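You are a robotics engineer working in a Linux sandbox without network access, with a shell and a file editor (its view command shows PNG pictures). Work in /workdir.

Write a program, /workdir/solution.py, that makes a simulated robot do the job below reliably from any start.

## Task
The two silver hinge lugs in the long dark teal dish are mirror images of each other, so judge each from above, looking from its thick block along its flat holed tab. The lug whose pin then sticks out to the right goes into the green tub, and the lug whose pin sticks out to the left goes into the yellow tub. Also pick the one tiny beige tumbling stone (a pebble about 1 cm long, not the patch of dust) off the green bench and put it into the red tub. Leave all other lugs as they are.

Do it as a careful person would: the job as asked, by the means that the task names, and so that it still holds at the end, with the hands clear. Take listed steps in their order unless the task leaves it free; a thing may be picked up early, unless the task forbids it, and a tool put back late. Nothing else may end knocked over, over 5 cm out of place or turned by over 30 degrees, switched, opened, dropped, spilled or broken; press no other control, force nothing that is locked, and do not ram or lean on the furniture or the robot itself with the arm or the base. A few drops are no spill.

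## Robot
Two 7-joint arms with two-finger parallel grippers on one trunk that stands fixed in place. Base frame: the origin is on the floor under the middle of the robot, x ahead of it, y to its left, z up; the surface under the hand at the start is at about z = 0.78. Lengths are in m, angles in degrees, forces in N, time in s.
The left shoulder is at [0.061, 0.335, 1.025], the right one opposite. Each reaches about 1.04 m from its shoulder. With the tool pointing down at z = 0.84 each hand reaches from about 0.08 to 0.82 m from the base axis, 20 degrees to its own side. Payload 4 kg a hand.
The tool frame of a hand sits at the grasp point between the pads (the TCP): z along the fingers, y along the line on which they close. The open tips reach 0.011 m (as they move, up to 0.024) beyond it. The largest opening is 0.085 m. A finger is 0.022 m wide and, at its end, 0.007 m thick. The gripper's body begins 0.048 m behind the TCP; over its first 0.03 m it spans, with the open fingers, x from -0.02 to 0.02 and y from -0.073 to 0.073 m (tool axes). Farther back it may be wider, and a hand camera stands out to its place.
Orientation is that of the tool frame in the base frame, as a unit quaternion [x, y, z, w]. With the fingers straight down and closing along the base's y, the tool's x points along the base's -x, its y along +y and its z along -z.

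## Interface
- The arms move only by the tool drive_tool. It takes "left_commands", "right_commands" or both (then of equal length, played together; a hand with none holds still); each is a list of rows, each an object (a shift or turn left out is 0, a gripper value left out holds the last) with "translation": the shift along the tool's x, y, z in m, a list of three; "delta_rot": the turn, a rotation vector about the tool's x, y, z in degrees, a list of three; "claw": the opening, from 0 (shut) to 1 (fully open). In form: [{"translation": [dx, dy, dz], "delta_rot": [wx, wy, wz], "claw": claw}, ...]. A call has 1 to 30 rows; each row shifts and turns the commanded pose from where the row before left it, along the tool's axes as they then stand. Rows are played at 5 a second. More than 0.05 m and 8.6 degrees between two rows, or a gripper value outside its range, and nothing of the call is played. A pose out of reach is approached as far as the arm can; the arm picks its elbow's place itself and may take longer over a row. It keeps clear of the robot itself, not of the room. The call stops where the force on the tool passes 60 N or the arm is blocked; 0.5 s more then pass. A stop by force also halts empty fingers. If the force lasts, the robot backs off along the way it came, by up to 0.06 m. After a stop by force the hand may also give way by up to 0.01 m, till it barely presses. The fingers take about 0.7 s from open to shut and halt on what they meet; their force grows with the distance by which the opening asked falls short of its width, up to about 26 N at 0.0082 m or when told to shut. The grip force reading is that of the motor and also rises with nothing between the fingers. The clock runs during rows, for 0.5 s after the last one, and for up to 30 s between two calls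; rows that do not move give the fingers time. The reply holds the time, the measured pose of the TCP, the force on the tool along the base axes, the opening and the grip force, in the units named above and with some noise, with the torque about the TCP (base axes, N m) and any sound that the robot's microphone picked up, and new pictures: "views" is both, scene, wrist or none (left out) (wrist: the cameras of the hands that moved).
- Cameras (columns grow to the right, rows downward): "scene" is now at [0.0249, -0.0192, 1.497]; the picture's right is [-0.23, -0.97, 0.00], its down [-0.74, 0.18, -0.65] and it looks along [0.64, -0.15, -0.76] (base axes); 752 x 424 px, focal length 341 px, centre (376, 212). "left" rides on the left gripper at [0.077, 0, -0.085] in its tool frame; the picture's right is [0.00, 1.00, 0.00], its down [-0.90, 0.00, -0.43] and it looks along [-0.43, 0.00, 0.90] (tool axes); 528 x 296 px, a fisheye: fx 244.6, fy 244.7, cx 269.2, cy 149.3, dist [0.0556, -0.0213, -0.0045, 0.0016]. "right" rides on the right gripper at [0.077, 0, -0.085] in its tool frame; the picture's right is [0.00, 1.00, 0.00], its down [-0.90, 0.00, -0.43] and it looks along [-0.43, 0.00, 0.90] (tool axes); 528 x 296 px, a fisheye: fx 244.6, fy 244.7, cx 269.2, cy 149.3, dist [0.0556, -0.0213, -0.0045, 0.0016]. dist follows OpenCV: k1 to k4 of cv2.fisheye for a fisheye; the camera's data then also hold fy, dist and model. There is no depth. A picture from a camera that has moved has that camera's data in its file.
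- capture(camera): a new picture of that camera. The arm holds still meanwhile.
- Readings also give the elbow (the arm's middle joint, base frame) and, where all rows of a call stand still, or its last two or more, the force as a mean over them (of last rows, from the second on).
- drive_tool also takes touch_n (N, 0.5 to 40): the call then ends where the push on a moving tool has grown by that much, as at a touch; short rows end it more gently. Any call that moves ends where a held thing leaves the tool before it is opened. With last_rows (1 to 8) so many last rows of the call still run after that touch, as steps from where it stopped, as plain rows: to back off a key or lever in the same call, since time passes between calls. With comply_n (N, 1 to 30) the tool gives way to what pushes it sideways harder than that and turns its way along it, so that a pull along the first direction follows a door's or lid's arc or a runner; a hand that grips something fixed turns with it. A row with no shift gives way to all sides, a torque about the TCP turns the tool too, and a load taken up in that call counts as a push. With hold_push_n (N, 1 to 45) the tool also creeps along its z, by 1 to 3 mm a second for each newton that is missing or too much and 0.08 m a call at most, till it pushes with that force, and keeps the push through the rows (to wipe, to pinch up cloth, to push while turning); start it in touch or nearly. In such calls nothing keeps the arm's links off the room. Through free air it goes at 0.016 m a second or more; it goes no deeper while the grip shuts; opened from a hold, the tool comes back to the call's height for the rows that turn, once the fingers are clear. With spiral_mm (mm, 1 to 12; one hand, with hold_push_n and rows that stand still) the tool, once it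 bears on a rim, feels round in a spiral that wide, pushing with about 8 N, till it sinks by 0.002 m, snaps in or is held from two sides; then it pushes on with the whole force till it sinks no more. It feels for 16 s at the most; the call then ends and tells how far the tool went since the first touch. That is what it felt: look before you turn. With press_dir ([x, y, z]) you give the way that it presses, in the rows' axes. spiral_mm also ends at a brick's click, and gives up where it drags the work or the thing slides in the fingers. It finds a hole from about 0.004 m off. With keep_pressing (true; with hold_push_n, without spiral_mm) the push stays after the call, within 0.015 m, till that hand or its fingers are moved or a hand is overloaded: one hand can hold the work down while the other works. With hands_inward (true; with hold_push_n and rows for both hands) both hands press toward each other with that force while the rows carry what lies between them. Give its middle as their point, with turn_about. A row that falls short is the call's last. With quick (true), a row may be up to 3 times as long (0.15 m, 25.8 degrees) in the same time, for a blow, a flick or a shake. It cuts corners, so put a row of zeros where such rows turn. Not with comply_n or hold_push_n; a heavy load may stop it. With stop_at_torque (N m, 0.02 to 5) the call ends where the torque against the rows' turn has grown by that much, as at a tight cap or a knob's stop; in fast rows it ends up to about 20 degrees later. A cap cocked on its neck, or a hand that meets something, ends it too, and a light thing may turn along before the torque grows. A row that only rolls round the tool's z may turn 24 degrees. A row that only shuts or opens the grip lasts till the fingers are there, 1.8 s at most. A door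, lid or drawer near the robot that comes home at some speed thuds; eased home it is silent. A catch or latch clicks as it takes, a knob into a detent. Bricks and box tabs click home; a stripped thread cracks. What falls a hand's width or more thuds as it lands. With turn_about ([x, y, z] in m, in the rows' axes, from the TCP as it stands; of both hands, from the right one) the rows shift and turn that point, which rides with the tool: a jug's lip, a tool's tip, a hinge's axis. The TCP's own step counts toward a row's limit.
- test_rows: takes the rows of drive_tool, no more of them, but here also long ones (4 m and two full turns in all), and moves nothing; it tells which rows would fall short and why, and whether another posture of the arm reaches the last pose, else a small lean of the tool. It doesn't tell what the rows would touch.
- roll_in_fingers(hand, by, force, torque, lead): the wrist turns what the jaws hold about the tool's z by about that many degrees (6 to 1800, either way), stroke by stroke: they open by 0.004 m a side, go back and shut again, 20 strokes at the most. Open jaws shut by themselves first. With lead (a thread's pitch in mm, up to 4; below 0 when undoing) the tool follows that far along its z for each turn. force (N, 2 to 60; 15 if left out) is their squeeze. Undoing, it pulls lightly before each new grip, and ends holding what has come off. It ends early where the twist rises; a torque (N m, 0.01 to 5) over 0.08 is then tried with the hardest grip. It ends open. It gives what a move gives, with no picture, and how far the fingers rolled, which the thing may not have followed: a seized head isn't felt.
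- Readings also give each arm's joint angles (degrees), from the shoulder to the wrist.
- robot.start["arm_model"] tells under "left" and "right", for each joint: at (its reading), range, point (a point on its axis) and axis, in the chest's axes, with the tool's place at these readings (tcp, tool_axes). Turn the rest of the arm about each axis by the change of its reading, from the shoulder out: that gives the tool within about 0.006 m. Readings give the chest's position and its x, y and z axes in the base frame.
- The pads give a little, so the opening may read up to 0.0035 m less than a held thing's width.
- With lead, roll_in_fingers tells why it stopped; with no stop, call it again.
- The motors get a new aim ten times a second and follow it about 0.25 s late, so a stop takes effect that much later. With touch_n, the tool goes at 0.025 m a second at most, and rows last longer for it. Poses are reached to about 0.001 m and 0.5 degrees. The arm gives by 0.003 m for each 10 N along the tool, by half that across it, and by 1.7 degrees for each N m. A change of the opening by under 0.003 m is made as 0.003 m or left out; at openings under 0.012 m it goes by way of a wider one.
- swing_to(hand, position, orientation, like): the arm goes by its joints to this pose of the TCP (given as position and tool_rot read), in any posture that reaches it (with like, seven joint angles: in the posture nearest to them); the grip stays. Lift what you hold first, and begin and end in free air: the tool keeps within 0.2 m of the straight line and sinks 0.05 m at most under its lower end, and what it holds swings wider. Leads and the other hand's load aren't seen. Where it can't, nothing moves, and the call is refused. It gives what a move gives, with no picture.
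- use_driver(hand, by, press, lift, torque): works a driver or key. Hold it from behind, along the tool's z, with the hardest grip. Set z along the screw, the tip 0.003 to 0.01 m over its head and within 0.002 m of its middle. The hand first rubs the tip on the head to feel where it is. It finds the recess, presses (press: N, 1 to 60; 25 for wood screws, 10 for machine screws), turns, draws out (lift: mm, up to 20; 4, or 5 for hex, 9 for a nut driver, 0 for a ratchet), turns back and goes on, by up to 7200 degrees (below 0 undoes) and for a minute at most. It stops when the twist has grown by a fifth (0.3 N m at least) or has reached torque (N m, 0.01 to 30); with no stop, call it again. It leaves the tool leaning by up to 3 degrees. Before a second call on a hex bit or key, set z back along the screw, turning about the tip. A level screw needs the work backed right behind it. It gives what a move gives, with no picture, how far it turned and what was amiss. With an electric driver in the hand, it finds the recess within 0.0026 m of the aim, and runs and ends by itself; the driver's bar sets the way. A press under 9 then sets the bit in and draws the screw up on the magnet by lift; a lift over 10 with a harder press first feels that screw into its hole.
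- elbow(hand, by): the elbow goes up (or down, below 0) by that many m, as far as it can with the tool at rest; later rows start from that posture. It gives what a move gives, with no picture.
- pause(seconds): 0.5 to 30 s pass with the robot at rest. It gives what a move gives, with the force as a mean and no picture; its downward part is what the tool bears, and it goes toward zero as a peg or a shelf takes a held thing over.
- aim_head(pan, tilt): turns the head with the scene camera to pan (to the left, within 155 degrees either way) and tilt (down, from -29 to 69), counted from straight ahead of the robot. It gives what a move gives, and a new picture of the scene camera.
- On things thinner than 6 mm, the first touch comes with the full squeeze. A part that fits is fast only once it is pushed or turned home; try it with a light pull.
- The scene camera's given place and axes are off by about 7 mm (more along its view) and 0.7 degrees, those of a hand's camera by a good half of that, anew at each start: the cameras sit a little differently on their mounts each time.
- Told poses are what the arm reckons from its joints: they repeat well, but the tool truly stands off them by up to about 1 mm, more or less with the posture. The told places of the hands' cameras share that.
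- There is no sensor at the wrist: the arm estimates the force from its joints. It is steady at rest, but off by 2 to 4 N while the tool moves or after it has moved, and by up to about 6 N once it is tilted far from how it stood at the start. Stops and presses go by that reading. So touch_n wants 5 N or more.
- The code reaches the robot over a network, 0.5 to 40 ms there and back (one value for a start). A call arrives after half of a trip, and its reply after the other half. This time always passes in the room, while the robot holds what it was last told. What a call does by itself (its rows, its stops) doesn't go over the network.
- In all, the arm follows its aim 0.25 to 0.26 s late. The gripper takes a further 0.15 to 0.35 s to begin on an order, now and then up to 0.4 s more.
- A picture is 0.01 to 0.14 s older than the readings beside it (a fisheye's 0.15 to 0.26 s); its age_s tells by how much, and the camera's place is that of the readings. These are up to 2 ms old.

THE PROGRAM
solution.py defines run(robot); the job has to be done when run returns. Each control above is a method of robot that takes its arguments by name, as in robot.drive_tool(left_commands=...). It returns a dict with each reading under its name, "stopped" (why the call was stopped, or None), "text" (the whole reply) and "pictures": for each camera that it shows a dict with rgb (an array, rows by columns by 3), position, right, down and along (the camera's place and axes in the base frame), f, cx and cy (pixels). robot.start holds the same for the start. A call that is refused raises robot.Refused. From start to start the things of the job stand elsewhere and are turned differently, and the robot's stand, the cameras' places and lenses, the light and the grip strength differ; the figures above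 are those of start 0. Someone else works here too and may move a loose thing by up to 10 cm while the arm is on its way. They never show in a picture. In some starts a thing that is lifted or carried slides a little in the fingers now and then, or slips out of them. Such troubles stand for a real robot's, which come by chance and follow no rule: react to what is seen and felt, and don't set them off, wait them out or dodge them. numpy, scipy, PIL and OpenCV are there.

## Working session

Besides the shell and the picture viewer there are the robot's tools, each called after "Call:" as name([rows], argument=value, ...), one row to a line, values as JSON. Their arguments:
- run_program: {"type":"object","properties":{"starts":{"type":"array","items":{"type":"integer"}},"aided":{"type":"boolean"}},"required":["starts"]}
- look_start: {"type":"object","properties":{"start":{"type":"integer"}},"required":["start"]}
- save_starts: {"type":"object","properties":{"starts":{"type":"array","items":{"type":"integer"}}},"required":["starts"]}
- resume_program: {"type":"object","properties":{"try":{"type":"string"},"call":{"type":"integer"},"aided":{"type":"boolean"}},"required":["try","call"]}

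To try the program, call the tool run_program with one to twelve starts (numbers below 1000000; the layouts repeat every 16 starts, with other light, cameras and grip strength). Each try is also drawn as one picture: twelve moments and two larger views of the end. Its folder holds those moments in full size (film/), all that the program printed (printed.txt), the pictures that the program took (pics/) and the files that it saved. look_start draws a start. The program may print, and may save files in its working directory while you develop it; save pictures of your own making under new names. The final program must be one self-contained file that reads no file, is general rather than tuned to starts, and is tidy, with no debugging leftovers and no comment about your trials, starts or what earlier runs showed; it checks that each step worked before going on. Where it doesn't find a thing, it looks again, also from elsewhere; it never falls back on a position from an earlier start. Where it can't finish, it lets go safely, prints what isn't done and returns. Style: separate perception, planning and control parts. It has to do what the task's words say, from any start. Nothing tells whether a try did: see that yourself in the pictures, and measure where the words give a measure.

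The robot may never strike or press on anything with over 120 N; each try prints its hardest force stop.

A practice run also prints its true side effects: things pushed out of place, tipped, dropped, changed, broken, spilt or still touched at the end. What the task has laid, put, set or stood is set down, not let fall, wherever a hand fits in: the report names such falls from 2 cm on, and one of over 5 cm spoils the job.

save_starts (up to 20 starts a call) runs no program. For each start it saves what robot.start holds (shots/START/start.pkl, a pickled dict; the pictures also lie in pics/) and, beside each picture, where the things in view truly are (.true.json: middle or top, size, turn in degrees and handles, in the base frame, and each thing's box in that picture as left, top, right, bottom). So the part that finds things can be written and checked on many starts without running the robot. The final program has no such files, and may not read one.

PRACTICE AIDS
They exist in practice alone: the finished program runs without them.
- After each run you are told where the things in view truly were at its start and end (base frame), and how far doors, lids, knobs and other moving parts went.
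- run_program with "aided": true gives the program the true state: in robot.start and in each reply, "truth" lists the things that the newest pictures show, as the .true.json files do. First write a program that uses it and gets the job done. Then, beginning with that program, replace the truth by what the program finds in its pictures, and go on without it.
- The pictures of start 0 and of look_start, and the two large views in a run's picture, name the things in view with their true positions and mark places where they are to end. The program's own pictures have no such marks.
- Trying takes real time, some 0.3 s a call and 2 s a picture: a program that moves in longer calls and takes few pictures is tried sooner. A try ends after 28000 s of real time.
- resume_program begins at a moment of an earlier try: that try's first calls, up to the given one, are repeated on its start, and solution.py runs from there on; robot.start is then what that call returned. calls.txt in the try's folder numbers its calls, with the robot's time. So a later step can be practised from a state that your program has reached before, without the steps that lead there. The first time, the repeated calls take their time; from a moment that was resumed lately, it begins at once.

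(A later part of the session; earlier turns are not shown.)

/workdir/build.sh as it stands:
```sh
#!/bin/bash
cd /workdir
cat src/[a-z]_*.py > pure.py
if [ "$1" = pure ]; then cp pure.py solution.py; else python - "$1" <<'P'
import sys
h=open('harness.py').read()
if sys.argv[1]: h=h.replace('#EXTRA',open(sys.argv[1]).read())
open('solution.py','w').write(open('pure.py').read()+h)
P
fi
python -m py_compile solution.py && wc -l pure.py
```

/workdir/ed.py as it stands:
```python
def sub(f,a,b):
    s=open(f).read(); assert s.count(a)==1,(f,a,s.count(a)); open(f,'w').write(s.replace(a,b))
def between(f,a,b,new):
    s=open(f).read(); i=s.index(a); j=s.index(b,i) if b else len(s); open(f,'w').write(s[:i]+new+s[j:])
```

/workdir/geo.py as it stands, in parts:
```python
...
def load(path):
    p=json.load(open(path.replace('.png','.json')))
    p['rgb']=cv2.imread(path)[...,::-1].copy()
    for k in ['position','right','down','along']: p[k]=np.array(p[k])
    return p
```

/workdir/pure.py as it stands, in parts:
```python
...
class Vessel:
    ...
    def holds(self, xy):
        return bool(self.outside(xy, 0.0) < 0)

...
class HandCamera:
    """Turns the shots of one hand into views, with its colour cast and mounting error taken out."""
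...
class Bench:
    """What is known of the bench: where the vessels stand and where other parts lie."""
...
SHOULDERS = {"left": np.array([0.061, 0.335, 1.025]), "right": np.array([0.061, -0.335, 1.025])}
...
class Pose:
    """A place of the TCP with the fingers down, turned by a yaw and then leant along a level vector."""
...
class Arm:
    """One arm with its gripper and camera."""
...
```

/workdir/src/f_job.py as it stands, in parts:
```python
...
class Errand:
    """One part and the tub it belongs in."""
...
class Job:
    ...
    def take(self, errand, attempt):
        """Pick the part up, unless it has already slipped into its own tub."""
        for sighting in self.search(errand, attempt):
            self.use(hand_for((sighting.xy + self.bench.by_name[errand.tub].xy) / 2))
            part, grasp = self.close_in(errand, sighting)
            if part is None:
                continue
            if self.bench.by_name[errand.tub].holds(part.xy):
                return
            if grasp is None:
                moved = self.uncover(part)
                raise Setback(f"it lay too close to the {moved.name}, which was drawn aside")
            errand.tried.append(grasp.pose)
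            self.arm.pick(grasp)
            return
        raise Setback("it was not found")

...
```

Call:
run_program(starts=[200,201,202,203,204,205,206,207,208,209,210,211], aided=true)

```text
start 200: the program ran to its end; ended at 143 s after 111 calls; force stops 0; side effects: none; picture: runs/021_start200/film.png
truly, at the start (base frame, m): hinge lug middle [0.605, -0.22, 0.792], turned -90.0 degrees; good tub middle [0.77, -0.08, 0.807], turned -90.0 degrees; mirrored hinge lug middle [0.615, -0.28, 0.792], turned -90.0 degrees; mirror tub middle [0.752, -0.3, 0.807], turned 109.0 degrees; scrap tub middle [0.575, 0.22, 0.807], turned -90.0 degrees; dark teal weighing dish middle [0.61, -0.24, 0.802], turned -90.0 degrees; hinge lug middle [0.675, 0.148, 0.798], turned -35.0 degrees; hinge lug middle [0.679, 0.13, 0.793], turned -19.0 degrees; hinge lug middle [0.69, 0.087, 0.808], turned 80.0 degrees; hinge lug middle [0.689, 0.118, 0.8], turned 131.0 degrees; hinge lug middle [0.676, 0.16, 0.788], turned -56.0 degrees; hinge lug middle [0.688, 0.061, 0.808], turned 158.0 degrees; hinge lug middle [0.68, 0.076, 0.781], turned 114.0 degrees; hinge lug middle [0.686, 0.118, 0.79], turned -140.0 degrees; hinge lug middle [0.694, 0.064, 0.802], turned 34.0 degrees; hinge lug middle [0.707, 0.132, 0.808], turned 140.0 degrees
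truly, at the end (base frame, m): good tub middle [0.77, -0.08, 0.807], turned -90.0 degrees; mirrored hinge lug middle [0.754, -0.309, 0.792], turned -78.0 degrees; mirror tub middle [0.752, -0.3, 0.807], turned 109.0 degrees; tumbling stone middle [0.58, 0.219, 0.787], turned 15.0 degrees; scrap tub middle [0.575, 0.22, 0.807], turned -90.0 degrees; hinge lug middle [0.603, 0.441, 0.799], turned -160.0 degrees; hinge lug middle [0.58, 0.438, 0.788], turned 67.0 degrees; hinge lug middle [0.584, 0.447, 0.792], turned -84.0 degrees; hinge lug middle [0.588, 0.433, 0.794], turned 135.0 degrees; hinge lug middle [0.591, 0.471, 0.794], turned 119.0 degrees; hinge lug middle [0.617, 0.457, 0.807], turned 88.0 degrees; hinge lug middle [0.574, 0.518, 0.788], turned -108.0 degrees; hinge lug middle [0.606, 0.463, 0.788], turned 98.0 degrees; hinge lug middle [0.615, 0.428, 0.79], turned -74.0 degrees; hinge lug middle [0.599, 0.498, 0.79], turned 70.0 degrees; hinge lug middle [0.627, 0.448, 0.793], turned 38.0 degrees
truly, parts that move: count key slides from 0 (shut) to 5 (open) mm: -0 at the start, -0 to -0 on the way, -0 at the end; reset key slides from 0 (shut) to 5 (open) mm: -0 at the start, -0 to -0 on the way, -0 at the end
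Done: the lug with its pin to the right into the green tub
Done: the lug with its pin to the left into the yellow tub
Done: the stone into the red tub

start 201: the program ran to its end; ended at 136 s after 115 calls; force stops 0; side effects: none; picture: runs/021_start201/film.png
truly, at the start (base frame, m): hinge lug middle [0.555, -0.22, 0.792], turned -90.0 degrees; good tub middle [0.72, -0.08, 0.807], turned -90.0 degrees; mirrored hinge lug middle [0.565, -0.28, 0.792], turned -90.0 degrees; mirror tub middle [0.72, -0.26, 0.807], turned -90.0 degrees; scrap tub middle [0.525, 0.22, 0.807], turned -90.0 degrees; hinge lug middle [0.625, 0.148, 0.798], turned -35.0 degrees; hinge lug middle [0.629, 0.13, 0.793], turned -19.0 degrees; hinge lug middle [0.626, 0.16, 0.788], turned -56.0 degrees; dark teal weighing dish middle [0.56, -0.24, 0.802], turned -90.0 degrees; hinge lug middle [0.639, 0.118, 0.8], turned 131.0 degrees; hinge lug middle [0.64, 0.087, 0.808], turned 80.0 degrees; hinge lug middle [0.639, 0.183, 0.794], turned -132.0 degrees; hinge lug middle [0.651, 0.16, 0.796], turned 23.0 degrees; hinge lug middle [0.657, 0.132, 0.808], turned 140.0 degrees; hinge lug middle [0.636, 0.118, 0.79], turned -140.0 degrees; hinge lug middle [0.663, 0.159, 0.793], turned 137.0 degrees
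truly, at the end (base frame, m): hinge lug middle [0.711, -0.088, 0.792], turned -91.0 degrees; good tub middle [0.72, -0.08, 0.807], turned -90.0 degrees; mirrored hinge lug middle [0.72, -0.269, 0.792], turned -104.0 degrees; mirror tub middle [0.72, -0.26, 0.807], turned -90.0 degrees; tumbling stone middle [0.524, 0.215, 0.787], turned -31.0 degrees; scrap tub middle [0.525, 0.22, 0.807], turned -90.0 degrees; hinge lug middle [0.553, 0.441, 0.799], turned -160.0 degrees; hinge lug middle [0.53, 0.438, 0.788], turned 67.0 degrees; hinge lug middle [0.534, 0.447, 0.792], turned -84.0 degrees; hinge lug middle [0.538, 0.433, 0.794], turned 135.0 degrees; hinge lug middle [0.567, 0.457, 0.807], turned 88.0 degrees; hinge lug middle [0.541, 0.471, 0.794], turned 119.0 degrees; hinge lug middle [0.577, 0.448, 0.793], turned 38.0 degrees; hinge lug middle [0.556, 0.463, 0.788], turned 98.0 degrees; hinge lug middle [0.565, 0.428, 0.79], turned -74.0 degrees; hinge lug middle [0.524, 0.518, 0.788], turned -108.0 degrees
the stone: it slipped out of the fingers
Done: the lug with its pin to the right into the green tub
Done: the lug with its pin to the left into the yellow tub
Done: the stone into the red tub

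start 202: the program ran to its end; ended at 139 s after 118 calls; force stops 0; side effects: none; picture: runs/021_start202/film.png
truly, at the start (base frame, m): hinge lug middle [0.605, -0.27, 0.792], turned -90.0 degrees; good tub middle [0.77, -0.13, 0.807], turned -90.0 degrees; mirrored hinge lug middle [0.615, -0.33, 0.792], turned -90.0 degrees; mirror tub middle [0.768, -0.367, 0.807], turned 113.0 degrees; scrap tub middle [0.575, 0.17, 0.807], turned -90.0 degrees; hinge lug middle [0.675, 0.098, 0.798], turned -35.0 degrees; hinge lug middle [0.679, 0.08, 0.793], turned -19.0 degrees; hinge lug middle [0.69, 0.037, 0.808], turned 80.0 degrees; hinge lug middle [0.689, 0.068, 0.8], turned 131.0 degrees; hinge lug middle [0.689, 0.133, 0.794], turned -132.0 degrees; hinge lug middle [0.686, 0.068, 0.79], turned -140.0 degrees; hinge lug middle [0.688, 0.011, 0.808], turned 158.0 degrees; hinge lug middle [0.701, 0.11, 0.796], turned 23.0 degrees; hinge lug middle [0.707, 0.082, 0.808], turned 140.0 degrees; hinge lug middle [0.68, 0.026, 0.781], turned 114.0 degrees; hinge lug middle [0.713, 0.109, 0.793], turned 137.0 degrees
truly, at the end (base frame, m): good tub middle [0.77, -0.13, 0.807], turned -90.0 degrees; mirror tub middle [0.768, -0.367, 0.807], turned 113.0 degrees; tumbling stone middle [0.574, 0.169, 0.787], turned -177.0 degrees; scrap tub middle [0.575, 0.17, 0.807], turned -90.0 degrees; hinge lug middle [0.603, 0.391, 0.799], turned -160.0 degrees; hinge lug middle [0.58, 0.388, 0.788], turned 67.0 degrees; hinge lug middle [0.584, 0.397, 0.792], turned -84.0 degrees; hinge lug middle [0.574, 0.468, 0.788], turned -108.0 degrees; hinge lug middle [0.591, 0.421, 0.794], turned 119.0 degrees; hinge lug middle [0.588, 0.383,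 0.794], turned 135.0 degrees; hinge lug middle [0.617, 0.407, 0.807], turned 88.0 degrees; hinge lug middle [0.599, 0.448, 0.79], turned 70.0 degrees; hinge lug middle [0.606, 0.413, 0.788], turned 98.0 degrees; hinge lug middle [0.599, 0.477, 0.79], turned 64.0 degrees; hinge lug middle [0.615, 0.378, 0.79], turned -74.0 degrees; hinge lug middle [0.627, 0.398, 0.793], turned 38.0 degrees
truly, parts that move: reset key slides from 0 (shut) to 5 (open) mm: -0 at the start, -0 to -0 on the way, -0 at the end; count key slides from 0 (shut) to 5 (open) mm: -0 at the start, -0 to -0 on the way, -0 at the end
Done: the lug with its pin to the right into the green tub
Done: the lug with its pin to the left into the yellow tub
Done: the stone into the red tub

start 203: the program ran to its end; ended at 141 s after 112 calls; force stops 0; side effects: none; picture: runs/021_start203/film.png
truly, at the start (base frame, m): hinge lug middle [0.605, -0.22, 0.792], turned -90.0 degrees; good tub middle [0.77, -0.08, 0.807], turned -90.0 degrees; mirrored hinge lug middle [0.615, -0.28, 0.792], turned -90.0 degrees; mirror tub middle [0.767, -0.328, 0.807], turned 142.0 degrees; scrap tub middle [0.575, 0.22, 0.807], turned -90.0 degrees; dark teal weighing dish middle [0.61, -0.24, 0.802], turned -90.0 degrees; hinge lug middle [0.69, 0.087, 0.808], turned 80.0 degrees; hinge lug middle [0.688, 0.061, 0.808], turned 158.0 degrees; hinge lug middle [0.679, 0.13, 0.793], turned -19.0 degrees; hinge lug middle [0.675, 0.148, 0.798], turned -35.0 degrees; hinge lug middle [0.689, 0.118, 0.8], turned 131.0 degrees; hinge lug middle [0.68, 0.076, 0.781], turned 114.0 degrees; hinge lug middle [0.694, 0.064, 0.802], turned 34.0 degrees; hinge lug middle [0.712, 0.095, 0.803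], turned 97.0 degrees; hinge lug middle [0.676, 0.16, 0.788], turned -56.0 degrees; hinge lug middle [0.686, 0.118, 0.79], turned -140.0 degrees
truly, at the end (base frame, m): good tub middle [0.77, -0.08, 0.807], turned -90.0 degrees; mirrored hinge lug middle [0.775, -0.32, 0.792], turned 150.0 degrees; mirror tub middle [0.767, -0.328, 0.807], turned 142.0 degrees; tumbling stone middle [0.572, 0.219, 0.787], turned -163.0 degrees; scrap tub middle [0.575, 0.22, 0.807], turned -90.0 degrees; hinge lug middle [0.603, 0.441, 0.799], turned -160.0 degrees; hinge lug middle [0.58, 0.438, 0.788], turned 67.0 degrees; hinge lug middle [0.584, 0.447, 0.792], turned -84.0 degrees; hinge lug middle [0.588, 0.433, 0.794], turned 135.0 degrees; hinge lug middle [0.591, 0.471, 0.794], turned 119.0 degrees; hinge lug middle [0.617, 0.457, 0.807], turned 88.0 degrees; hinge lug middle [0.574, 0.518, 0.788], turned -108.0 degrees; hinge lug middle [0.606, 0.463, 0.788], turned 98.0 degrees; hinge lug middle [0.615, 0.428, 0.79], turned -74.0 degrees; hinge lug middle [0.627, 0.448, 0.793], turned 38.0 degrees; hinge lug middle [0.599, 0.498, 0.79], turned 70.0 degrees
truly, parts that move: count key slides from 0 (shut) to 5 (open) mm: -0 at the start, -0 to -0 on the way, -0 at the end; reset key slides from 0 (shut) to 5 (open) mm: -0 at the start, -0 to -0 on the way, -0 at the end
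Done: the lug with its pin to the right into the green tub
Done: the lug with its pin to the left into the yellow tub
Done: the stone into the red tub

start 204: the program ran to its end; ended at 136 s after 107 calls; force stops 0; side effects: none; picture: runs/021_start204/film.png
truly, at the start (base frame, m): hinge lug middle [0.605, -0.27, 0.792], turned -90.0 degrees; good tub middle [0.77, -0.13, 0.807], turned -90.0 degrees; mirrored hinge lug middle [0.615, -0.33, 0.792], turned -90.0 degrees; mirror tub middle [0.79, -0.357, 0.807], turned 45.0 degrees; scrap tub middle [0.575, 0.17, 0.807], turned -90.0 degrees; dark teal weighing dish middle [0.61, -0.29, 0.802], turned -90.0 degrees; hinge lug middle [0.69, 0.037, 0.808], turned 80.0 degrees; hinge lug middle [0.675, 0.098, 0.798], turned -35.0 degrees; hinge lug middle [0.679, 0.08, 0.793], turned -19.0 degrees; hinge lug middle [0.689, 0.068, 0.8], turned 131.0 degrees; hinge lug middle [0.688, 0.011, 0.808], turned 158.0 degrees; hinge lug middle [0.676, 0.11, 0.788], turned -56.0 degrees; hinge lug middle [0.68, 0.026, 0.781], turned 114.0 degrees; hinge lug middle [0.686, 0.068, 0.79], turned -140.0 degrees; hinge lug middle [0.694, 0.014, 0.802], turned 34.0 degrees; hinge lug middle [0.707, 0.082, 0.808], turned 140.0 degrees
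truly, at the end (base frame, m): good tub middle [0.77, -0.13, 0.807], turned -90.0 degrees; mirror tub middle [0.79, -0.357, 0.807], turned 45.0 degrees; tumbling stone middle [0.572, 0.17, 0.787], turned 11.0 degrees; scrap tub middle [0.575, 0.17, 0.807], turned -90.0 degrees; hinge lug middle [0.603, 0.391, 0.799], turned -160.0 degrees; hinge lug middle [0.58, 0.388, 0.788], turned 67.0 degrees; hinge lug middle [0.584, 0.397, 0.792], turned -84.0 degrees; hinge lug middle [0.574, 0.468, 0.788], turned -108.0 degrees; hinge lug middle [0.591, 0.421, 0.794], turned 119.0 degrees; hinge lug middle [0.588, 0.383, 0.794], turned 135.0 degrees; hinge lug middle [0.617, 0.407, 0.807], turned 88.0 degrees; hinge lug middle [0.599, 0.448, 0.79], turned 70.0 degrees; hinge lug middle [0.606, 0.413, 0.788], turned 98.0 degrees; hinge lug middle [0.599, 0.477, 0.79], turned 64.0 degrees; hinge lug middle [0.615, 0.378, 0.79], turned -74.0 degrees; hinge lug middle [0.627, 0.398, 0.793], turned 38.0 degrees
truly, parts that move: count key slides from 0 (shut) to 5 (open) mm: -0 at the start, -0 to -0 on the way, -0 at the end
Done: the lug with its pin to the right into the green tub
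Done: the lug with its pin to the left into the yellow tub
Done: the stone into the red tub

start 205: the program ran to its end; ended at 150 s after 120 calls; force stops 0; side effects: none; picture: runs/021_start205/film.png
truly, at the start (base frame, m): hinge lug middle [0.605, -0.22, 0.792], turned -90.0 degrees; good tub middle [0.77, -0.08, 0.807], turned -90.0 degrees; mirrored hinge lug middle [0.615, -0.28, 0.792], turned -90.0 degrees; mirror tub middle [0.768, -0.371, 0.807], turned 121.0 degrees; scrap tub middle [0.575, 0.22, 0.807], turned -90.0 degrees; dark teal weighing dish middle [0.61, -0.24, 0.802], turned -90.0 degrees; hinge lug middle [0.688, 0.061, 0.808], turned 158.0 degrees; hinge lug middle [0.69, 0.087, 0.808], turned 80.0 degrees; hinge lug middle [0.675, 0.148, 0.798], turned -35.0 degrees; hinge lug middle [0.679, 0.13, 0.793], turned -19.0 degrees; hinge lug middle [0.694, 0.064, 0.802], turned 34.0 degrees; hinge lug middle [0.689, 0.118, 0.8], turned 131.0 degrees; hinge lug middle [0.712, 0.063, 0.814], turned 107.0 degrees; hinge lug middle [0.697, 0.053, 0.781], turned -154.0 degrees; hinge lug middle [0.676, 0.16, 0.788], turned -56.0 degrees; hinge lug middle [0.732, 0.037, 0.806], turned -125.0 degrees
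truly, at the end (base frame, m): good tub middle [0.77, -0.08, 0.807], turned -90.0 degrees; mirrored hinge lug middle [0.759, -0.366, 0.792], turned 132.0 degrees; mirror tub middle [0.768, -0.371, 0.807], turned 121.0 degrees; tumbling stone middle [0.571, 0.222, 0.787], turned 158.0 degrees; scrap tub middle [0.575, 0.22, 0.807], turned -90.0 degrees; hinge lug middle [0.603, 0.441, 0.799], turned -160.0 degrees; hinge lug middle [0.58, 0.438, 0.788], turned 67.0 degrees; hinge lug middle [0.584, 0.447, 0.792], turned -84.0 degrees; hinge lug middle [0.588, 0.433, 0.794], turned 135.0 degrees; hinge lug middle [0.591, 0.472, 0.794], turned 119.0 degrees; hinge lug middle [0.617, 0.457, 0.807], turned 88.0 degrees; hinge lug middle [0.574, 0.518, 0.788], turned -108.0 degrees; hinge lug middle [0.606, 0.463, 0.788], turned 98.0 degrees; hinge lug middle [0.615, 0.429, 0.79], turned -74.0 degrees; hinge lug middle [0.627, 0.448, 0.793], turned 38.0 degrees; hinge lug middle [0.599, 0.498, 0.79], turned 70.0 degrees
truly, parts that move: count key slides from 0 (shut) to 5 (open) mm: -0 at the start, -0 to -0 on the way, -0 at the end; reset key slides from 0 (shut) to 5 (open) mm: -0 at the start, -0 to -0 on the way, -0 at the end
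Done: the lug with its pin to the right into the green tub
Done: the lug with its pin to the left into the yellow tub
Done: the stone into the red tub

start 206: the program ran to its end; ended at 136 s after 110 calls; force stops 0; side effects: none; picture: runs/021_start206/film.png
truly, at the start (base frame, m): hinge lug middle [0.605, -0.27, 0.792], turned -90.0 degrees; good tub middle [0.77, -0.13, 0.807], turned -90.0 degrees; mirrored hinge lug middle [0.615, -0.33, 0.792], turned -90.0 degrees; mirror tub middle [0.77, -0.31, 0.807], turned -90.0 degrees; scrap tub middle [0.575, 0.17, 0.807], turned -90.0 degrees; dark teal weighing dish middle [0.61, -0.29, 0.802], turned -90.0 degrees; hinge lug middle [0.675, 0.098, 0.798], turned -35.0 degrees; hinge lug middle [0.679, 0.08, 0.793], turned -19.0 degrees; hinge lug middle [0.676, 0.11, 0.788], turned -56.0 degrees; hinge lug middle [0.69, 0.037, 0.808], turned 80.0 degrees; hinge lug middle [0.689, 0.068, 0.8], turned 131.0 degrees; hinge lug middle [0.689, 0.133, 0.794], turned -132.0 degrees; hinge lug middle [0.701, 0.11, 0.796], turned 23.0 degrees; hinge lug middle [0.688, 0.011, 0.808], turned 158.0 degrees; hinge lug middle [0.707, 0.082, 0.808], turned 140.0 degrees; hinge lug middle [0.686, 0.068, 0.79], turned -140.0 degrees
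truly, at the end (base frame, m): good tub middle [0.77, -0.13, 0.807], turned -90.0 degrees; mirror tub middle [0.77, -0.31, 0.807], turned -90.0 degrees; tumbling stone middle [0.57, 0.166, 0.787], turned 161.0 degrees; scrap tub middle [0.575, 0.17, 0.807], turned -90.0 degrees; hinge lug middle [0.603, 0.391, 0.799], turned -160.0 degrees; hinge lug middle [0.58, 0.388, 0.788], turned 67.0 degrees; hinge lug middle [0.574, 0.468, 0.788], turned -108.0 degrees; hinge lug middle [0.584, 0.397, 0.792], turned -84.0 degrees; hinge lug middle [0.591, 0.421, 0.794], turned 119.0 degrees; hinge lug middle [0.588, 0.383, 0.794], turned 135.0 degrees; hinge lug middle [0.617, 0.407, 0.807], turned 88.0 degrees; hinge lug middle [0.599, 0.448, 0.79], turned 70.0 degrees; hinge lug middle [0.606, 0.413, 0.788], turned 98.0 degrees; hinge lug middle [0.599, 0.477, 0.79], turned 64.0 degrees; hinge lug middle [0.615, 0.378, 0.79], turned -74.0 degrees; hinge lug middle [0.627, 0.398, 0.793], turned 38.0 degrees
truly, parts that move: count key slides from 0 (shut) to 5 (open) mm: -0 at the start, -0 to -0 on the way, -0 at the end
Done: the lug with its pin to the right into the green tub
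Done: the lug with its pin to the left into the yellow tub
Done: the stone into the red tub

start 207: the program ran to its end; ended at 140 s after 116 calls; force stops 0; side effects: none; picture: runs/021_start207/film.png
truly, at the start (base frame, m): hinge lug middle [0.605, -0.27, 0.792], turned -90.0 degrees; good tub middle [0.77, -0.13, 0.807], turned -90.0 degrees; mirrored hinge lug middle [0.615, -0.33, 0.792], turned -90.0 degrees; mirror tub middle [0.782, -0.413, 0.807], turned 140.0 degrees; scrap tub middle [0.575, 0.17, 0.807], turned -90.0 degrees; hinge lug middle [0.675, 0.098, 0.798], turned -35.0 degrees; hinge lug middle [0.679, 0.08, 0.793], turned -19.0 degrees; hinge lug middle [0.69, 0.037, 0.808], turned 80.0 degrees; hinge lug middle [0.689, 0.068, 0.8], turned 131.0 degrees; hinge lug middle [0.689, 0.133, 0.794], turned -132.0 degrees; hinge lug middle [0.701, 0.11, 0.796], turned 23.0 degrees; hinge lug middle [0.686, 0.068, 0.79], turned -140.0 degrees; hinge lug middle [0.707, 0.082, 0.808], turned 140.0 degrees; hinge lug middle [0.713, 0.109, 0.793], turned 137.0 degrees; hinge lug middle [0.688, 0.011, 0.808], turned 158.0 degrees; dark teal weighing dish middle [0.61, -0.29, 0.802], turned -90.0 degrees
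truly, at the end (base frame, m): hinge lug middle [0.762, -0.139, 0.792], turned -92.0 degrees; good tub middle [0.77, -0.13, 0.807], turned -90.0 degrees; mirrored hinge lug middle [0.787, -0.414, 0.792], turned 151.0 degrees; mirror tub middle [0.782, -0.413, 0.807], turned 140.0 degrees; tumbling stone middle [0.58, 0.169, 0.788], turned 4.0 degrees; scrap tub middle [0.575, 0.17, 0.807], turned -90.0 degrees; hinge lug middle [0.603, 0.391, 0.799], turned -160.0 degrees; hinge lug middle [0.58, 0.388, 0.788], turned 67.0 degrees; hinge lug middle [0.574, 0.468, 0.788], turned -108.0 degrees; hinge lug middle [0.584, 0.397, 0.792], turned -84.0 degrees; hinge lug middle [0.591, 0.422, 0.794], turned 119.0 degrees; hinge lug middle [0.588, 0.383, 0.794], turned 135.0 degrees; hinge lug middle [0.617, 0.407, 0.807], turned 88.0 degrees; hinge lug middle [0.599, 0.448, 0.79], turned 70.0 degrees; hinge lug middle [0.606, 0.413, 0.788], turned 98.0 degrees; hinge lug middle [0.599, 0.477, 0.79], turned 64.0 degrees
truly, parts that move: count key slides from 0 (shut) to 5 (open) mm: -0 at the start, -0 to -0 on the way, -0 at the end; reset key slides from 0 (shut) to 5 (open) mm: -0 at the start, -0 to -0 on the way, -0 at the end
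Done: the lug with its pin to the right into the green tub
Done: the lug with its pin to the left into the yellow tub
Done: the stone into the red tub

start 208: the program ran to its end; ended at 132 s after 108 calls; force stops 0; side effects: none; picture: runs/021_start208/film.png
truly, at the start (base frame, m): hinge lug middle [0.605, -0.32, 0.792], turned -90.0 degrees; good tub middle [0.77, -0.18, 0.807], turned -90.0 degrees; mirrored hinge lug middle [0.615, -0.38, 0.792], turned -90.0 degrees; mirror tub middle [0.766, -0.371, 0.807], turned -25.0 degrees; scrap tub middle [0.575, 0.12, 0.807], turned -90.0 degrees; dark teal weighing dish middle [0.61, -0.34, 0.802], turned -90.0 degrees; hinge lug middle [0.675, 0.048, 0.798], turned -35.0 degrees; hinge lug middle [0.676, 0.06, 0.788], turned -56.0 degrees; hinge lug middle [0.679, 0.03, 0.793], turned -19.0 degrees; hinge lug middle [0.689, 0.083, 0.794], turned -132.0 degrees; hinge lug middle [0.689, 0.018, 0.8], turned 131.0 degrees; hinge lug middle [0.603, 0.341, 0.799], turned -160.0 degrees; hinge lug middle [0.701, 0.06, 0.796], turned 23.0 degrees; hinge lug middle [0.69, -0.013, 0.808], turned 80.0 degrees; hinge lug middle [0.58, 0.338, 0.788], turned 67.0 degrees; hinge lug middle [0.713, 0.059, 0.793], turned 137.0 degrees
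truly, at the end (base frame, m): good tub middle [0.77, -0.18, 0.807], turned -90.0 degrees; mirror tub middle [0.766, -0.371, 0.807], turned -25.0 degrees; tumbling stone middle [0.57, 0.116, 0.787], turned -171.0 degrees; scrap tub middle [0.575, 0.12, 0.807], turned -90.0 degrees; hinge lug middle [0.574, 0.418, 0.788], turned -108.0 degrees; hinge lug middle [0.591, 0.372, 0.794], turned 119.0 degrees; hinge lug middle [0.603, 0.341, 0.799], turned -160.0 degrees; hinge lug middle [0.58, 0.338, 0.788], turned 67.0 degrees; hinge lug middle [0.584, 0.347, 0.792], turned -84.0 degrees; hinge lug middle [0.599, 0.427, 0.79], turned 64.0 degrees; hinge lug middle [0.599, 0.398, 0.79], turned 70.0 degrees; hinge lug middle [0.617, 0.357, 0.807], turned 88.0 degrees; dark teal weighing dish middle [0.61, -0.34, 0.802], turned -90.0 degrees; hinge lug middle [0.588, 0.333, 0.794], turned 135.0 degrees; hinge lug middle [0.606, 0.363, 0.788], turned 98.0 degrees; hinge lug middle [0.637, 0.409, 0.797], turned -36.0 degrees
truly, parts that move: count key slides from 0 (shut) to 5 (open) mm: -0 at the start, -0 to -0 on the way, -0 at the end
Done: the lug with its pin to the right into the green tub
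Done: the lug with its pin to the left into the yellow tub
Done: the stone into the red tub

start 209: the program ran to its end; ended at 130 s after 106 calls; force stops 0; side effects: none; picture: runs/021_start209/film.png
truly, at the start (base frame, m): hinge lug middle [0.605, -0.27, 0.792], turned -90.0 degrees; good tub middle [0.77, -0.13, 0.807], turned -90.0 degrees; mirrored hinge lug middle [0.615, -0.33, 0.792], turned -90.0 degrees; mirror tub middle [0.79, -0.352, 0.807], turned 80.0 degrees; scrap tub middle [0.575, 0.17, 0.807], turned -90.0 degrees; dark teal weighing dish middle [0.61, -0.29, 0.802], turned -90.0 degrees; hinge lug middle [0.69, 0.037, 0.808], turned 80.0 degrees; hinge lug middle [0.675, 0.098, 0.798], turned -35.0 degrees; hinge lug middle [0.679, 0.08, 0.793], turned -19.0 degrees; hinge lug middle [0.689, 0.068, 0.8], turned 131.0 degrees; hinge lug middle [0.676, 0.11, 0.788], turned -56.0 degrees; hinge lug middle [0.688, 0.011, 0.808], turned 158.0 degrees; hinge lug middle [0.68, 0.026, 0.781], turned 114.0 degrees; hinge lug middle [0.686, 0.068, 0.79], turned -140.0 degrees; hinge lug middle [0.707, 0.082, 0.808], turned 140.0 degrees; hinge lug middle [0.694, 0.014, 0.802], turned 34.0 degrees
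truly, at the end (base frame, m): good tub middle [0.77, -0.13, 0.807], turned -90.0 degrees; mirror tub middle [0.79, -0.352, 0.807], turned 80.0 degrees; tumbling stone middle [0.573, 0.168, 0.787], turned -82.0 degrees; scrap tub middle [0.575, 0.17, 0.807], turned -90.0 degrees; hinge lug middle [0.603, 0.391, 0.799], turned -160.0 degrees; hinge lug middle [0.58, 0.388, 0.788], turned 67.0 degrees; hinge lug middle [0.584, 0.397, 0.792], turned -84.0 degrees; hinge lug middle [0.574, 0.468, 0.788], turned -108.0 degrees; hinge lug middle [0.591, 0.421, 0.794], turned 119.0 degrees; hinge lug middle [0.588, 0.383, 0.794], turned 135.0 degrees; hinge lug middle [0.617, 0.407, 0.807], turned 88.0 degrees; hinge lug middle [0.599, 0.448, 0.79], turned 70.0 degrees; hinge lug middle [0.606, 0.413, 0.788], turned 98.0 degrees; hinge lug middle [0.599, 0.477, 0.79], turned 64.0 degrees; hinge lug middle [0.615, 0.378, 0.79], turned -74.0 degrees; hinge lug middle [0.627, 0.398, 0.793], turned 38.0 degrees
truly, parts that move: count key slides from 0 (shut) to 5 (open) mm: -0 at the start, -0 to -0 on the way, -0 at the end; reset key slides from 0 (shut) to 5 (open) mm: -0 at the start, -0 to -0 on the way, -0 at the end
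Done: the lug with its pin to the right into the green tub
Done: the lug with its pin to the left into the yellow tub
Done: the stone into the red tub

start 210: the program ran to its end; ended at 138 s after 115 calls; force stops 0; side effects: none; picture: runs/021_start210/film.png
truly, at the start (base frame, m): hinge lug middle [0.605, -0.22, 0.792], turned -90.0 degrees; good tub middle [0.77, -0.08, 0.807], turned -90.0 degrees; mirrored hinge lug middle [0.615, -0.28, 0.792], turned -90.0 degrees; mirror tub middle [0.792, -0.316, 0.807], turned 24.0 degrees; scrap tub middle [0.575, 0.22, 0.807], turned -90.0 degrees; dark teal weighing dish middle [0.61, -0.24, 0.802], turned -90.0 degrees; hinge lug middle [0.688, 0.061, 0.808], turned 158.0 degrees; hinge lug middle [0.694, 0.064, 0.802], turned 34.0 degrees; hinge lug middle [0.712, 0.063, 0.814], turned 107.0 degrees; hinge lug middle [0.697, 0.053, 0.781], turned -154.0 degrees; hinge lug middle [0.732, 0.037, 0.806], turned -125.0 degrees; hinge lug middle [0.732, 0.035, 0.796], turned 138.0 degrees; hinge lug middle [0.69, 0.087, 0.808], turned 80.0 degrees; hinge lug middle [0.675, 0.148, 0.798], turned -35.0 degrees; hinge lug middle [0.68, 0.077, 0.781], turned 114.0 degrees; hinge lug middle [0.679, 0.13, 0.793], turned -19.0 degrees
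truly, at the end (base frame, m): good tub middle [0.77, -0.08, 0.807], turned -90.0 degrees; mirrored hinge lug middle [0.8, -0.323, 0.792], turned -166.0 degrees; mirror tub middle [0.792, -0.316, 0.807], turned 24.0 degrees; tumbling stone middle [0.571, 0.218, 0.787], turned 4.0 degrees; scrap tub middle [0.575, 0.22, 0.807], turned -90.0 degrees; hinge lug middle [0.603, 0.441, 0.799], turned -160.0 degrees; hinge lug middle [0.58, 0.438, 0.788], turned 67.0 degrees; hinge lug middle [0.584, 0.447, 0.792], turned -84.0 degrees; hinge lug middle [0.588, 0.433, 0.794], turned 135.0 degrees; hinge lug middle [0.591, 0.472, 0.794], turned 119.0 degrees; hinge lug middle [0.617, 0.457, 0.807], turned 88.0 degrees; hinge lug middle [0.574, 0.518, 0.788], turned -108.0 degrees; hinge lug middle [0.606, 0.463, 0.788], turned 98.0 degrees; hinge lug middle [0.615, 0.429, 0.79], turned -74.0 degrees; hinge lug middle [0.627, 0.448, 0.793], turned 38.0 degrees; hinge lug middle [0.599, 0.498, 0.79], turned 70.0 degrees
truly, parts that move: count key slides from 0 (shut) to 5 (open) mm: -0 at the start, -0 to -0 on the way, -0 at the end; reset key slides from 0 (shut) to 5 (open) mm: -0 at the start, -0 to -0 on the way, -0 at the end
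the lug with its pin to the left: it slipped out of the fingers
Done: the lug with its pin to the right into the green tub
Done: the lug with its pin to the left into the yellow tub
Done: the stone into the red tub

start 211: the program ran to its end; ended at 131 s after 113 calls; force stops 0; side effects: mirrored hinge lug was let fall 5 cm into its place; picture: runs/021_start211/film.png
truly, at the start (base frame, m): hinge lug middle [0.605, -0.22, 0.792], turned -90.0 degrees; good tub middle [0.77, -0.08, 0.807], turned -90.0 degrees; mirrored hinge lug middle [0.615, -0.28, 0.792], turned -90.0 degrees; mirror tub middle [0.766, -0.304, 0.807], turned -127.0 degrees; scrap tub middle [0.575, 0.22, 0.807], turned -90.0 degrees; dark teal weighing dish middle [0.61, -0.24, 0.802], turned -90.0 degrees; hinge lug middle [0.69, 0.087, 0.808], turned 80.0 degrees; hinge lug middle [0.679, 0.13, 0.793], turned -19.0 degrees; hinge lug middle [0.675, 0.148, 0.798], turned -35.0 degrees; hinge lug middle [0.689, 0.118, 0.8], turned 131.0 degrees; hinge lug middle [0.688, 0.061, 0.808], turned 158.0 degrees; hinge lug middle [0.676, 0.16, 0.788], turned -56.0 degrees; hinge lug middle [0.68, 0.076, 0.781], turned 114.0 degrees; hinge lug middle [0.694, 0.064, 0.802], turned 34.0 degrees; hinge lug middle [0.686, 0.118, 0.79], turned -140.0 degrees; hinge lug middle [0.712, 0.095, 0.803], turned 97.0 degrees
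truly, at the end (base frame, m): hinge lug middle [0.761, -0.09, 0.792], turned -93.0 degrees; good tub middle [0.77, -0.08, 0.807], turned -90.0 degrees; mirrored hinge lug middle [0.806, -0.286, 0.794], turned -25.0 degrees; mirror tub middle [0.766, -0.304, 0.807], turned -127.0 degrees; tumbling stone middle [0.572, 0.218, 0.788], turned -11.0 degrees; scrap tub middle [0.575, 0.22, 0.807], turned -90.0 degrees; hinge lug middle [0.603, 0.441, 0.799], turned -160.0 degrees; hinge lug middle [0.58, 0.438, 0.788], turned 67.0 degrees; hinge lug middle [0.584, 0.447, 0.792], turned -84.0 degrees; hinge lug middle [0.588, 0.433, 0.794], turned 135.0 degrees; hinge lug middle [0.591, 0.471, 0.794], turned 119.0 degrees; hinge lug middle [0.617, 0.457, 0.807], turned 88.0 degrees; hinge lug middle [0.574, 0.518, 0.788], turned -108.0 degrees; hinge lug middle [0.606, 0.463, 0.788], turned 98.0 degrees; hinge lug middle [0.615, 0.428, 0.79], turned -74.0 degrees; hinge lug middle [0.599, 0.498, 0.79], turned 70.0 degrees
truly, parts that move: reset key slides from 0 (shut) to 5 (open) mm: -0 at the start, -0 to -0 on the way, -0 at the end; count key slides from 0 (shut) to 5 (open) mm: -0 at the start, -0 to -0 on the way, -0 at the end
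the lug with its pin to the left: it slipped out of the fingers
Done: the lug with its pin to the right into the green tub
Done: the lug with its pin to the left into the yellow tub
Done: the stone into the red tub
```

```bash
cd /workdir && python ev.py 021 | grep -v "^     " | sed -E 's/ stone0.*//' | cut -c1-200; for s in 201 210 211; do echo == $s; grep -B7 -A1 "slipped" runs/021_start$s/out.txt | cut -c1-210; done; grep -B9 "slipped" runs/009*/out.txt | cut -c1-200 | tail -10
```

```text
021_start200 v18 cal 0.36 0.33 felt 0.1 2.2 0.2 3.9 0.2 0.1 clear 12 13 14 19 tests 0 in {'g': 0, 'y': 0, 'r': 0} verr g5/1 d2/0 y5/1 r6/1
021_start201 v19 cal 0.41 0.24 felt -0.4 2.7 -0.4 3.5 0.4 clear 12 13 14 19 tests 0 in {'g': 0, 'y': 0, 'r': 61} verr g6/1 d3/0 y5/1 r4/1
021_start202 v20 cal 0.3 0.47 felt -0.4 1.9 -0.5 4.4 -1.1 0.3 clear 13 13 13 11 tests 0 in {'g': 0, 'y': 0, 'r': 0} verr g4/0 d2/0 y6/1 r5/0
021_start203 v18 cal 0.31 0.32 felt -0.3 2.2 0.0 3.1 -0.8 -0.1 clear 13 13 22 22 tests 0 in {'g': 0, 'y': 0, 'r': 0} verr g3/0 d2/1 y6/0 r5/0
021_start204 v17 cal 0.31 0.35 felt -0.6 2.2 -0.5 0.9 0.1 1.2 clear 12 13 28 tests 1 in {'g': 0, 'y': 0, 'r': 0} verr g4/1 d3/0 y5/0 r4/1
021_start205 v18 cal 0.3 0.34 felt -0.3 2.2 -0.2 3.0 -0.3 1.7 clear 12 13 10 11 tests 1 in {'g': 0, 'y': 0, 'r': 0} verr g3/0 d2/0 y3/1 r4/0
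021_start206 v17 cal 0.39 0.43 felt -0.5 4.7 -0.7 2.6 -0.1 2.1 clear 12 13 28 tests 0 in {'g': 0, 'y': 0, 'r': 61} verr g5/0 d2/1 y4/0 r4/0
021_start207 v19 cal 0.31 0.23 felt 0.2 3.1 0.3 4.9 -0.1 -0.1 clear 13 13 15 tests 0 in {'g': 0, 'y': 0, 'r': 121} verr g4/2 d2/0 y5/1 r5/1
021_start208 v17 cal 0.36 0.34 felt -0.3 2.6 -0.2 3.0 0.3 0.9 clear 13 13 16 tests 0 in {'g': 0, 'y': 0, 'r': 0} verr g6/0 d3/0 y5/0 r4/0
021_start209 v17 cal 0.45 0.42 felt -0.2 4.4 -0.2 2.3 -0.1 1.0 clear 12 12 18 tests 0 in {'g': 0, 'y': 0, 'r': 0} verr g4/1 d2/1 y5/1 r5/1
021_start210 v20 cal 0.53 0.44 felt -0.1 2.7 0.1 0.1 1.0 clear 12 13 8 20 19 tests 0 in {'g': 0, 'y': 0, 'r': 0} verr g4/0 d2/0 y4/1 r4/1
021_start211 v21 cal 0.21 0.37 felt -0.4 3.7 -0.3 -0.1 0.7 clear 12 13 12 tests 0 in {'g': 0, 'y': 90, 'r': 58} verr g5/0 d3/0 y6/1 r4/1
== 201
  drive l 17 None t 117.9 [0.5253, 0.219, 0.8861] w 0.0079 F [1.7, -1.4, 0.1] j7 126.9  
  drive l 3 None t 119.0 [0.5242, 0.2196, 0.8851] w 0.0079 F [0.0, -1.4, 0.6] j7 126.6  
VIEW 15 [0.524 0.22 ] yaw 10 lean 0 red (0.521 0.219) 91 f0.89 d5
   plan_set_downs 96 best [0.5209 0.2191 0.8082] yaw 10 [ 0. -0.]
  drive l 3 None t 120.4 [0.5203, 0.2197, 0.8849] w 0.0079 F [0.2, -0.1, 0.9] j7 126.6  
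  drive l 13 9 t 123.6 [0.5207, 0.2193, 0.8197] w 0.0079 F [0.2, -1.4, 1.4] j7 122.4  
  drive l 19 5 t 125.4 [0.5212, 0.2195, 0.814] w 0.0 F [-2.1, -0.2, 3.7] j7 122.0 stopped in row 8 (left hand): the held thing left the tool; the commanded p 
PRINT the stone: it slipped out of the fingers
  drive l 6 None t 127.1 [0.5216, 0.2194, 0.8852] w 0.0 F [0.1, 0.0, 0.4] j7 126.5  
== 210
   plan_set_downs 72 best [ 0.7989 -0.3169  0.8117] yaw -73 [12.  0.]
  drive r 15 None t 72.5 [0.7988, -0.3162, 0.885] w 0.0099 F [-0.3, -0.2, -1.8] j7 99.3  
VIEW 10 [ 0.789 -0.317] yaw -73 lean 12 yel (0.793 -0.316) 27 f0.71 d14
   plan_set_downs 68 best [ 0.8034 -0.3164  0.8117] yaw -73 [12.  0.]
  drive r 3 None t 74.1 [0.8032, -0.317, 0.885] w 0.0099 F [-0.9, 0.4, -1.6] j7 100.0  
  drive r 13 9 t 77.3 [0.8038, -0.3169, 0.8231] w 0.0099 F [-0.1, 0.8, 0.8] j7 98.6  
  drive r 19 5 t 79.8 [0.8049, -0.3156, 0.824] w 0.0 F [-0.7, 0.2, 1.9] j7 98.5 stopped in row 10 (right hand): the held thing left the tool; the commanded 
PRINT the lug with its pin to the left: it slipped out of the fingers
  drive r 6 None t 81.5 [0.8052, -0.3152, 0.884] w 0.0 F [0.2, -0.3, -0.9] j7 99.7  
== 211
  drive r 13 5 t 64.1 [0.6091, -0.2716, 0.8108] w 0.0213 F [1.3, -0.2, 0.5] j7 145.3 stopped in row 11 (right hand): the force on the tool changed by as much as 
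   felt -0.0003
  drive r 3 None t 65.3 [0.609, -0.2713, 0.8119] w 0.0213 F [1.3, -0.3, -0.2] j7 145.4  
  drive r 1 None t 66.4 [0.6092, -0.2711, 0.8119] w 0.0099 F [0.3, -0.8, 1.5] j7 145.4  
  drive r 6 None t 68.1 [0.6094, -0.2715, 0.8851] w 0.0099 F [1.2, -1.3, -2.1] j7 148.4  
   plan_set_downs 80 best [ 0.7593 -0.3058  0.8099] yaw -32 [6. 0.]
  drive r 10 None t 70.2 [0.7359, -0.2996, 0.8842] w 0.0 F [-0.5, -1.8, -0.5] j7 136.0 stopped in row 7 (right hand): the held thing left the tool; the commanded  
PRINT the lug with its pin to the left: it slipped out of the fingers
  drive r 5 None t 71.8 [0.7262, -0.3081, 0.9902] w 0.0 F [-0.7, -0.7, -0.3] j7 149.0  
runs/009_start25/out.txt-   plan_grasps 407 best [0.66   0.4712 0.8041] yaw -23 [0. 0.] open 0.022 cost 0.29 clear 0.020
runs/009_start25/out.txt-  test left hand would fall short: row 1, 2 (row 1: joint 7 at its end (1 is at the shoulder); short by 0.018 m and 8.0 degrees; another posture of the arm r
runs/009_start25/out.txt-  drive l 4 None t 103.3 [0.6602, 0.4706, 0.8848] w 0.0215 F [0.3, -0.7, -0.6] j7 166.1  
runs/009_start25/out.txt-  drive l 15 9 t 106.8 [0.6605, 0.4707, 0.8096] w 0.0215 F [0.7, -0.7, 1.0] j7 163.4  
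runs/009_start25/out.txt-  drive l 13 5 t 109.3 [0.6609, 0.4704, 0.8046] w 0.0215 F [0.5, 0.1, 1.9] j7 164.2 stopped in row 10 (left hand): the force on the tool changed by as much as  
runs/009_start25/out.txt-   felt 0.0005
runs/009_start25/out.txt-  drive l 3 None t 110.5 [0.6608, 0.4704, 0.8057] w 0.0215 F [0.5, 0.5, 0.8] j7 164.2  
runs/009_start25/out.txt-  drive l 1 None t 111.8 [0.6608, 0.4704, 0.8058] w 0.0081 F [0.6, 0.3, 0.8] j7 164.2  
runs/009_start25/out.txt-  drive l 6 None t 113.1 [0.6607, 0.4698, 0.8848] w 0.0 F [-0.3, -0.2, -1.1] j7 166.4 stopped in row 5 (left hand): the held thing left the tool; the commanded p 
runs/009_start25/out.txt:PRINT the stone: it slipped out of the fingers
```

```bash
cd /workdir && grep -nE " (68|69|70|71)\.[0-9] s" runs/021_start211/calls.txt; cat > /tmp/mkres.py <<'E'
import sys,pickle,numpy as np
# usage: run view_index hand errand_index x y  -> dev solution that resumes mid-job
d,i,k,x,y=sys.argv[1:6]
L=pickle.load(open(f'runs/{d}/log.pkl','rb'));v=L[int(i)]
cams={}
for w in L: cams[w['hand']]=(w['gains'].tolist(),w['shift'].tolist())
ves=[(n,xy.tolist(),float(a),float(f),float(db)) for n,xy,a,f,db in v['vessels']]
S=pickle.load(open('shots/0/start.pkl','rb'))
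am={h:{kk:np.array(vv).tolist() for kk,vv in m.items()} for h,m in S['arm_model'].items()}
open('x_res.py','w').write(f'''
def _init(self, robot):
    robot.start = dict(robot.start); robot.start.setdefault('arm_model', {am!r})
    self.arms = {{hand: Arm(robot, hand) for hand in SHOULDERS}}
    self.arm = self.arms[{v['hand']!r}]
    self.cameras = {{}}
    for h, (g, s) in {cams!r}.items():
        c = self.cameras[h] = HandCamera.__new__(HandCamera); c.gains, c.shift, c.misfit = np.array(g, np.float32), np.array(s), 0.3
    self.bench = Bench([]); self.bench.by_name = {{n: Vessel(n, np.array(xy), a, f, d) for n, xy, a, f, d in {ves!r}}}
    self.lugs = [Errand("right lug", "green tub", "right"), Errand("left lug", "yellow tub", "left")]
    al = self.lugs + [Errand("the stone", "red tub")]
    for e in al[:{k}]: e.done = True; e.xy = self.bench.by_name[e.tub].xy
    e = al[{k}]; e.xy = np.array([{x}, {y}]); e.tried.append(Pose(np.zeros(3), 0.0))
    self.errands = al[{k}:{k}+1] if {k} else al[:2]
    self.shifted = set()
Job.__init__ = _init
''')
E
python /tmp/mkres.py 021_start211 9 1 0.736 -0.30 && cp src/f_job.py /tmp/f_job.bak && python - <<'E'
from ed import *
sub('src/f_job.py',"if self.bench.by_name[errand.tub].holds(part.xy):\n                return","if grasp is None and self.bench.by_name[errand.tub].holds(part.xy):\n                return")
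E
./build.sh x_res.py; awk '/slipped/{n++} n==1' runs/021_start211/out.txt | grep -v "drive" | head -12 | cut -c1-160
```

```text
56:56 68.1 s drive_tool
57:57 68.3 s test_rows
58:58 70.2 s drive_tool
59:59 70.3 s test_rows
60:60 71.8 s drive_tool
1327 pure.py
PRINT the lug with its pin to the left: it slipped out of the fingers
VIEW 10 [ 0.736 -0.3  ] yaw -15 lean 9 gre (0.766 -0.082) 92 f0.88 d11 | yel (0.760 -0.305) 54 f0.89 d5
   found 
VIEW 11 [ 0.661 -0.193] yaw -10 lean 0 dis (0.609 -0.242) 90 f0.94 d3 | gre (0.767 -0.081) 92 f0.89 d7 | yel (0.765 -0.307) 52 f0.83 d9
   found 
VIEW 12 [ 0.81  -0.406] yaw -10 lean 15 yel (0.764 -0.308) 54 f0.91 d5
   found 
VIEW 13 [ 0.842 -0.225] yaw -55 lean 18 dis (0.610 -0.244) 90 f0.79 d9 | yel (0.763 -0.303) 53 f0.88 d5
   found lug (0.6235 -0.4059 0.780) yaw 166 36x20 s0.57 None | lug (0.8050 -0.2830 0.784) yaw 176 27x14 s0.67 None
VIEW 14 [ 0.805 -0.283] yaw -55 lean 12 yel (0.763 -0.303) 53 f0.92 d4
   found lug (0.8060 -0.2830 0.784) yaw 178 27x16 s0.67 None
   plan_grasps 0
```

```bash
cd /workdir && grep -B3 -A12 "FORCED DROP" runs/016_start57/out.txt | head -17 | cut -c1-170; sed -n 18,30p runs/016_start57/calls.txt
```

```text
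  drive r 6 None t 27.6 [0.5601, -0.2116, 0.8847] w 0.0099 F [-0.4, -0.4, 3.0] j7 147.3  
   plan_set_downs 92 best [ 0.7162 -0.0807  0.8098] yaw -2 [6. 2.]
  drive r 9 None t 30.1 [0.6877, -0.1044, 0.8851] w 0.0259 F [-0.3, -0.1, 2.7] j7 146.4  
FORCED DROP 6
  drive r 1 None t 31.3 [0.6876, -0.1045, 0.8849] w 0.0 F [-0.4, 0.0, 2.4] j7 146.4  
PRINT the lug with its pin to the right: it slipped out of the fingers
  drive r 5 None t 32.9 [0.6917, -0.1112, 0.9906] w 0.0 F [-0.3, -0.8, 0.7] j7 151.9  
  drive r 1 None t 34.2 [0.6918, -0.1115, 0.9903] w 0.0221 F [0.1, -0.1, 0.8] j7 151.9  
VIEW 4 [ 0.688 -0.104] yaw 0 lean 6 gre (0.717 -0.082) 90 f0.75 d11 | yel (0.715 -0.258) 91 f0.89 d8
   found lug (0.7358 -0.0960 0.784) yaw -37 28x21 s0.92 right
  drive r 5 None t 36.4 [0.7449, -0.1025, 0.8838] w 0.0221 F [0.4, -0.1, 2.6] j7 152.5  
  drive r 3 None t 37.5 [0.7454, -0.1012, 0.8858] w 0.0221 F [0.7, 0.3, 2.3] j7 152.8  
VIEW 5 [ 0.736 -0.096] yaw 0 lean 9 gre (0.718 -0.082) 90 f0.86 d5 | yel (0.717 -0.258) 90 f0.88 d13
   found lug (0.7369 -0.0950 0.784) yaw -38 28x21 s0.91 right
   plan_grasps 109 best [ 0.727  -0.0953  0.8092] yaw -23 [13. -5.] open 0.034 cost 6.05 clear 0.008
  drive r 3 None t 39.7 [0.7267, -0.0874, 0.8843] w 0.0221 F [0.6, 0.3, 2.2] j7 149.9  
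--
18 20.6 s drive_tool
19 23.6 s drive_tool
20 24.7 s drive_tool
21 25.9 s drive_tool
22 27.6 s drive_tool
23 27.8 s test_rows
24 30.1 s drive_tool
25 31.3 s drive_tool
26 31.4 s test_rows
27 32.9 s drive_tool
28 34.2 s drive_tool
29 34.3 s capture
30 34.9 s test_rows
```

```bash
cd /workdir && python /tmp/mkres.py 016_start57 3 0 0.69 -0.104 && sed -i 's/else al\[:2\]/else al[:2]; self.errands = self.errands[:1]/' x_res.py && ./build.sh x_res.py
```

```text
1327 pure.py
```

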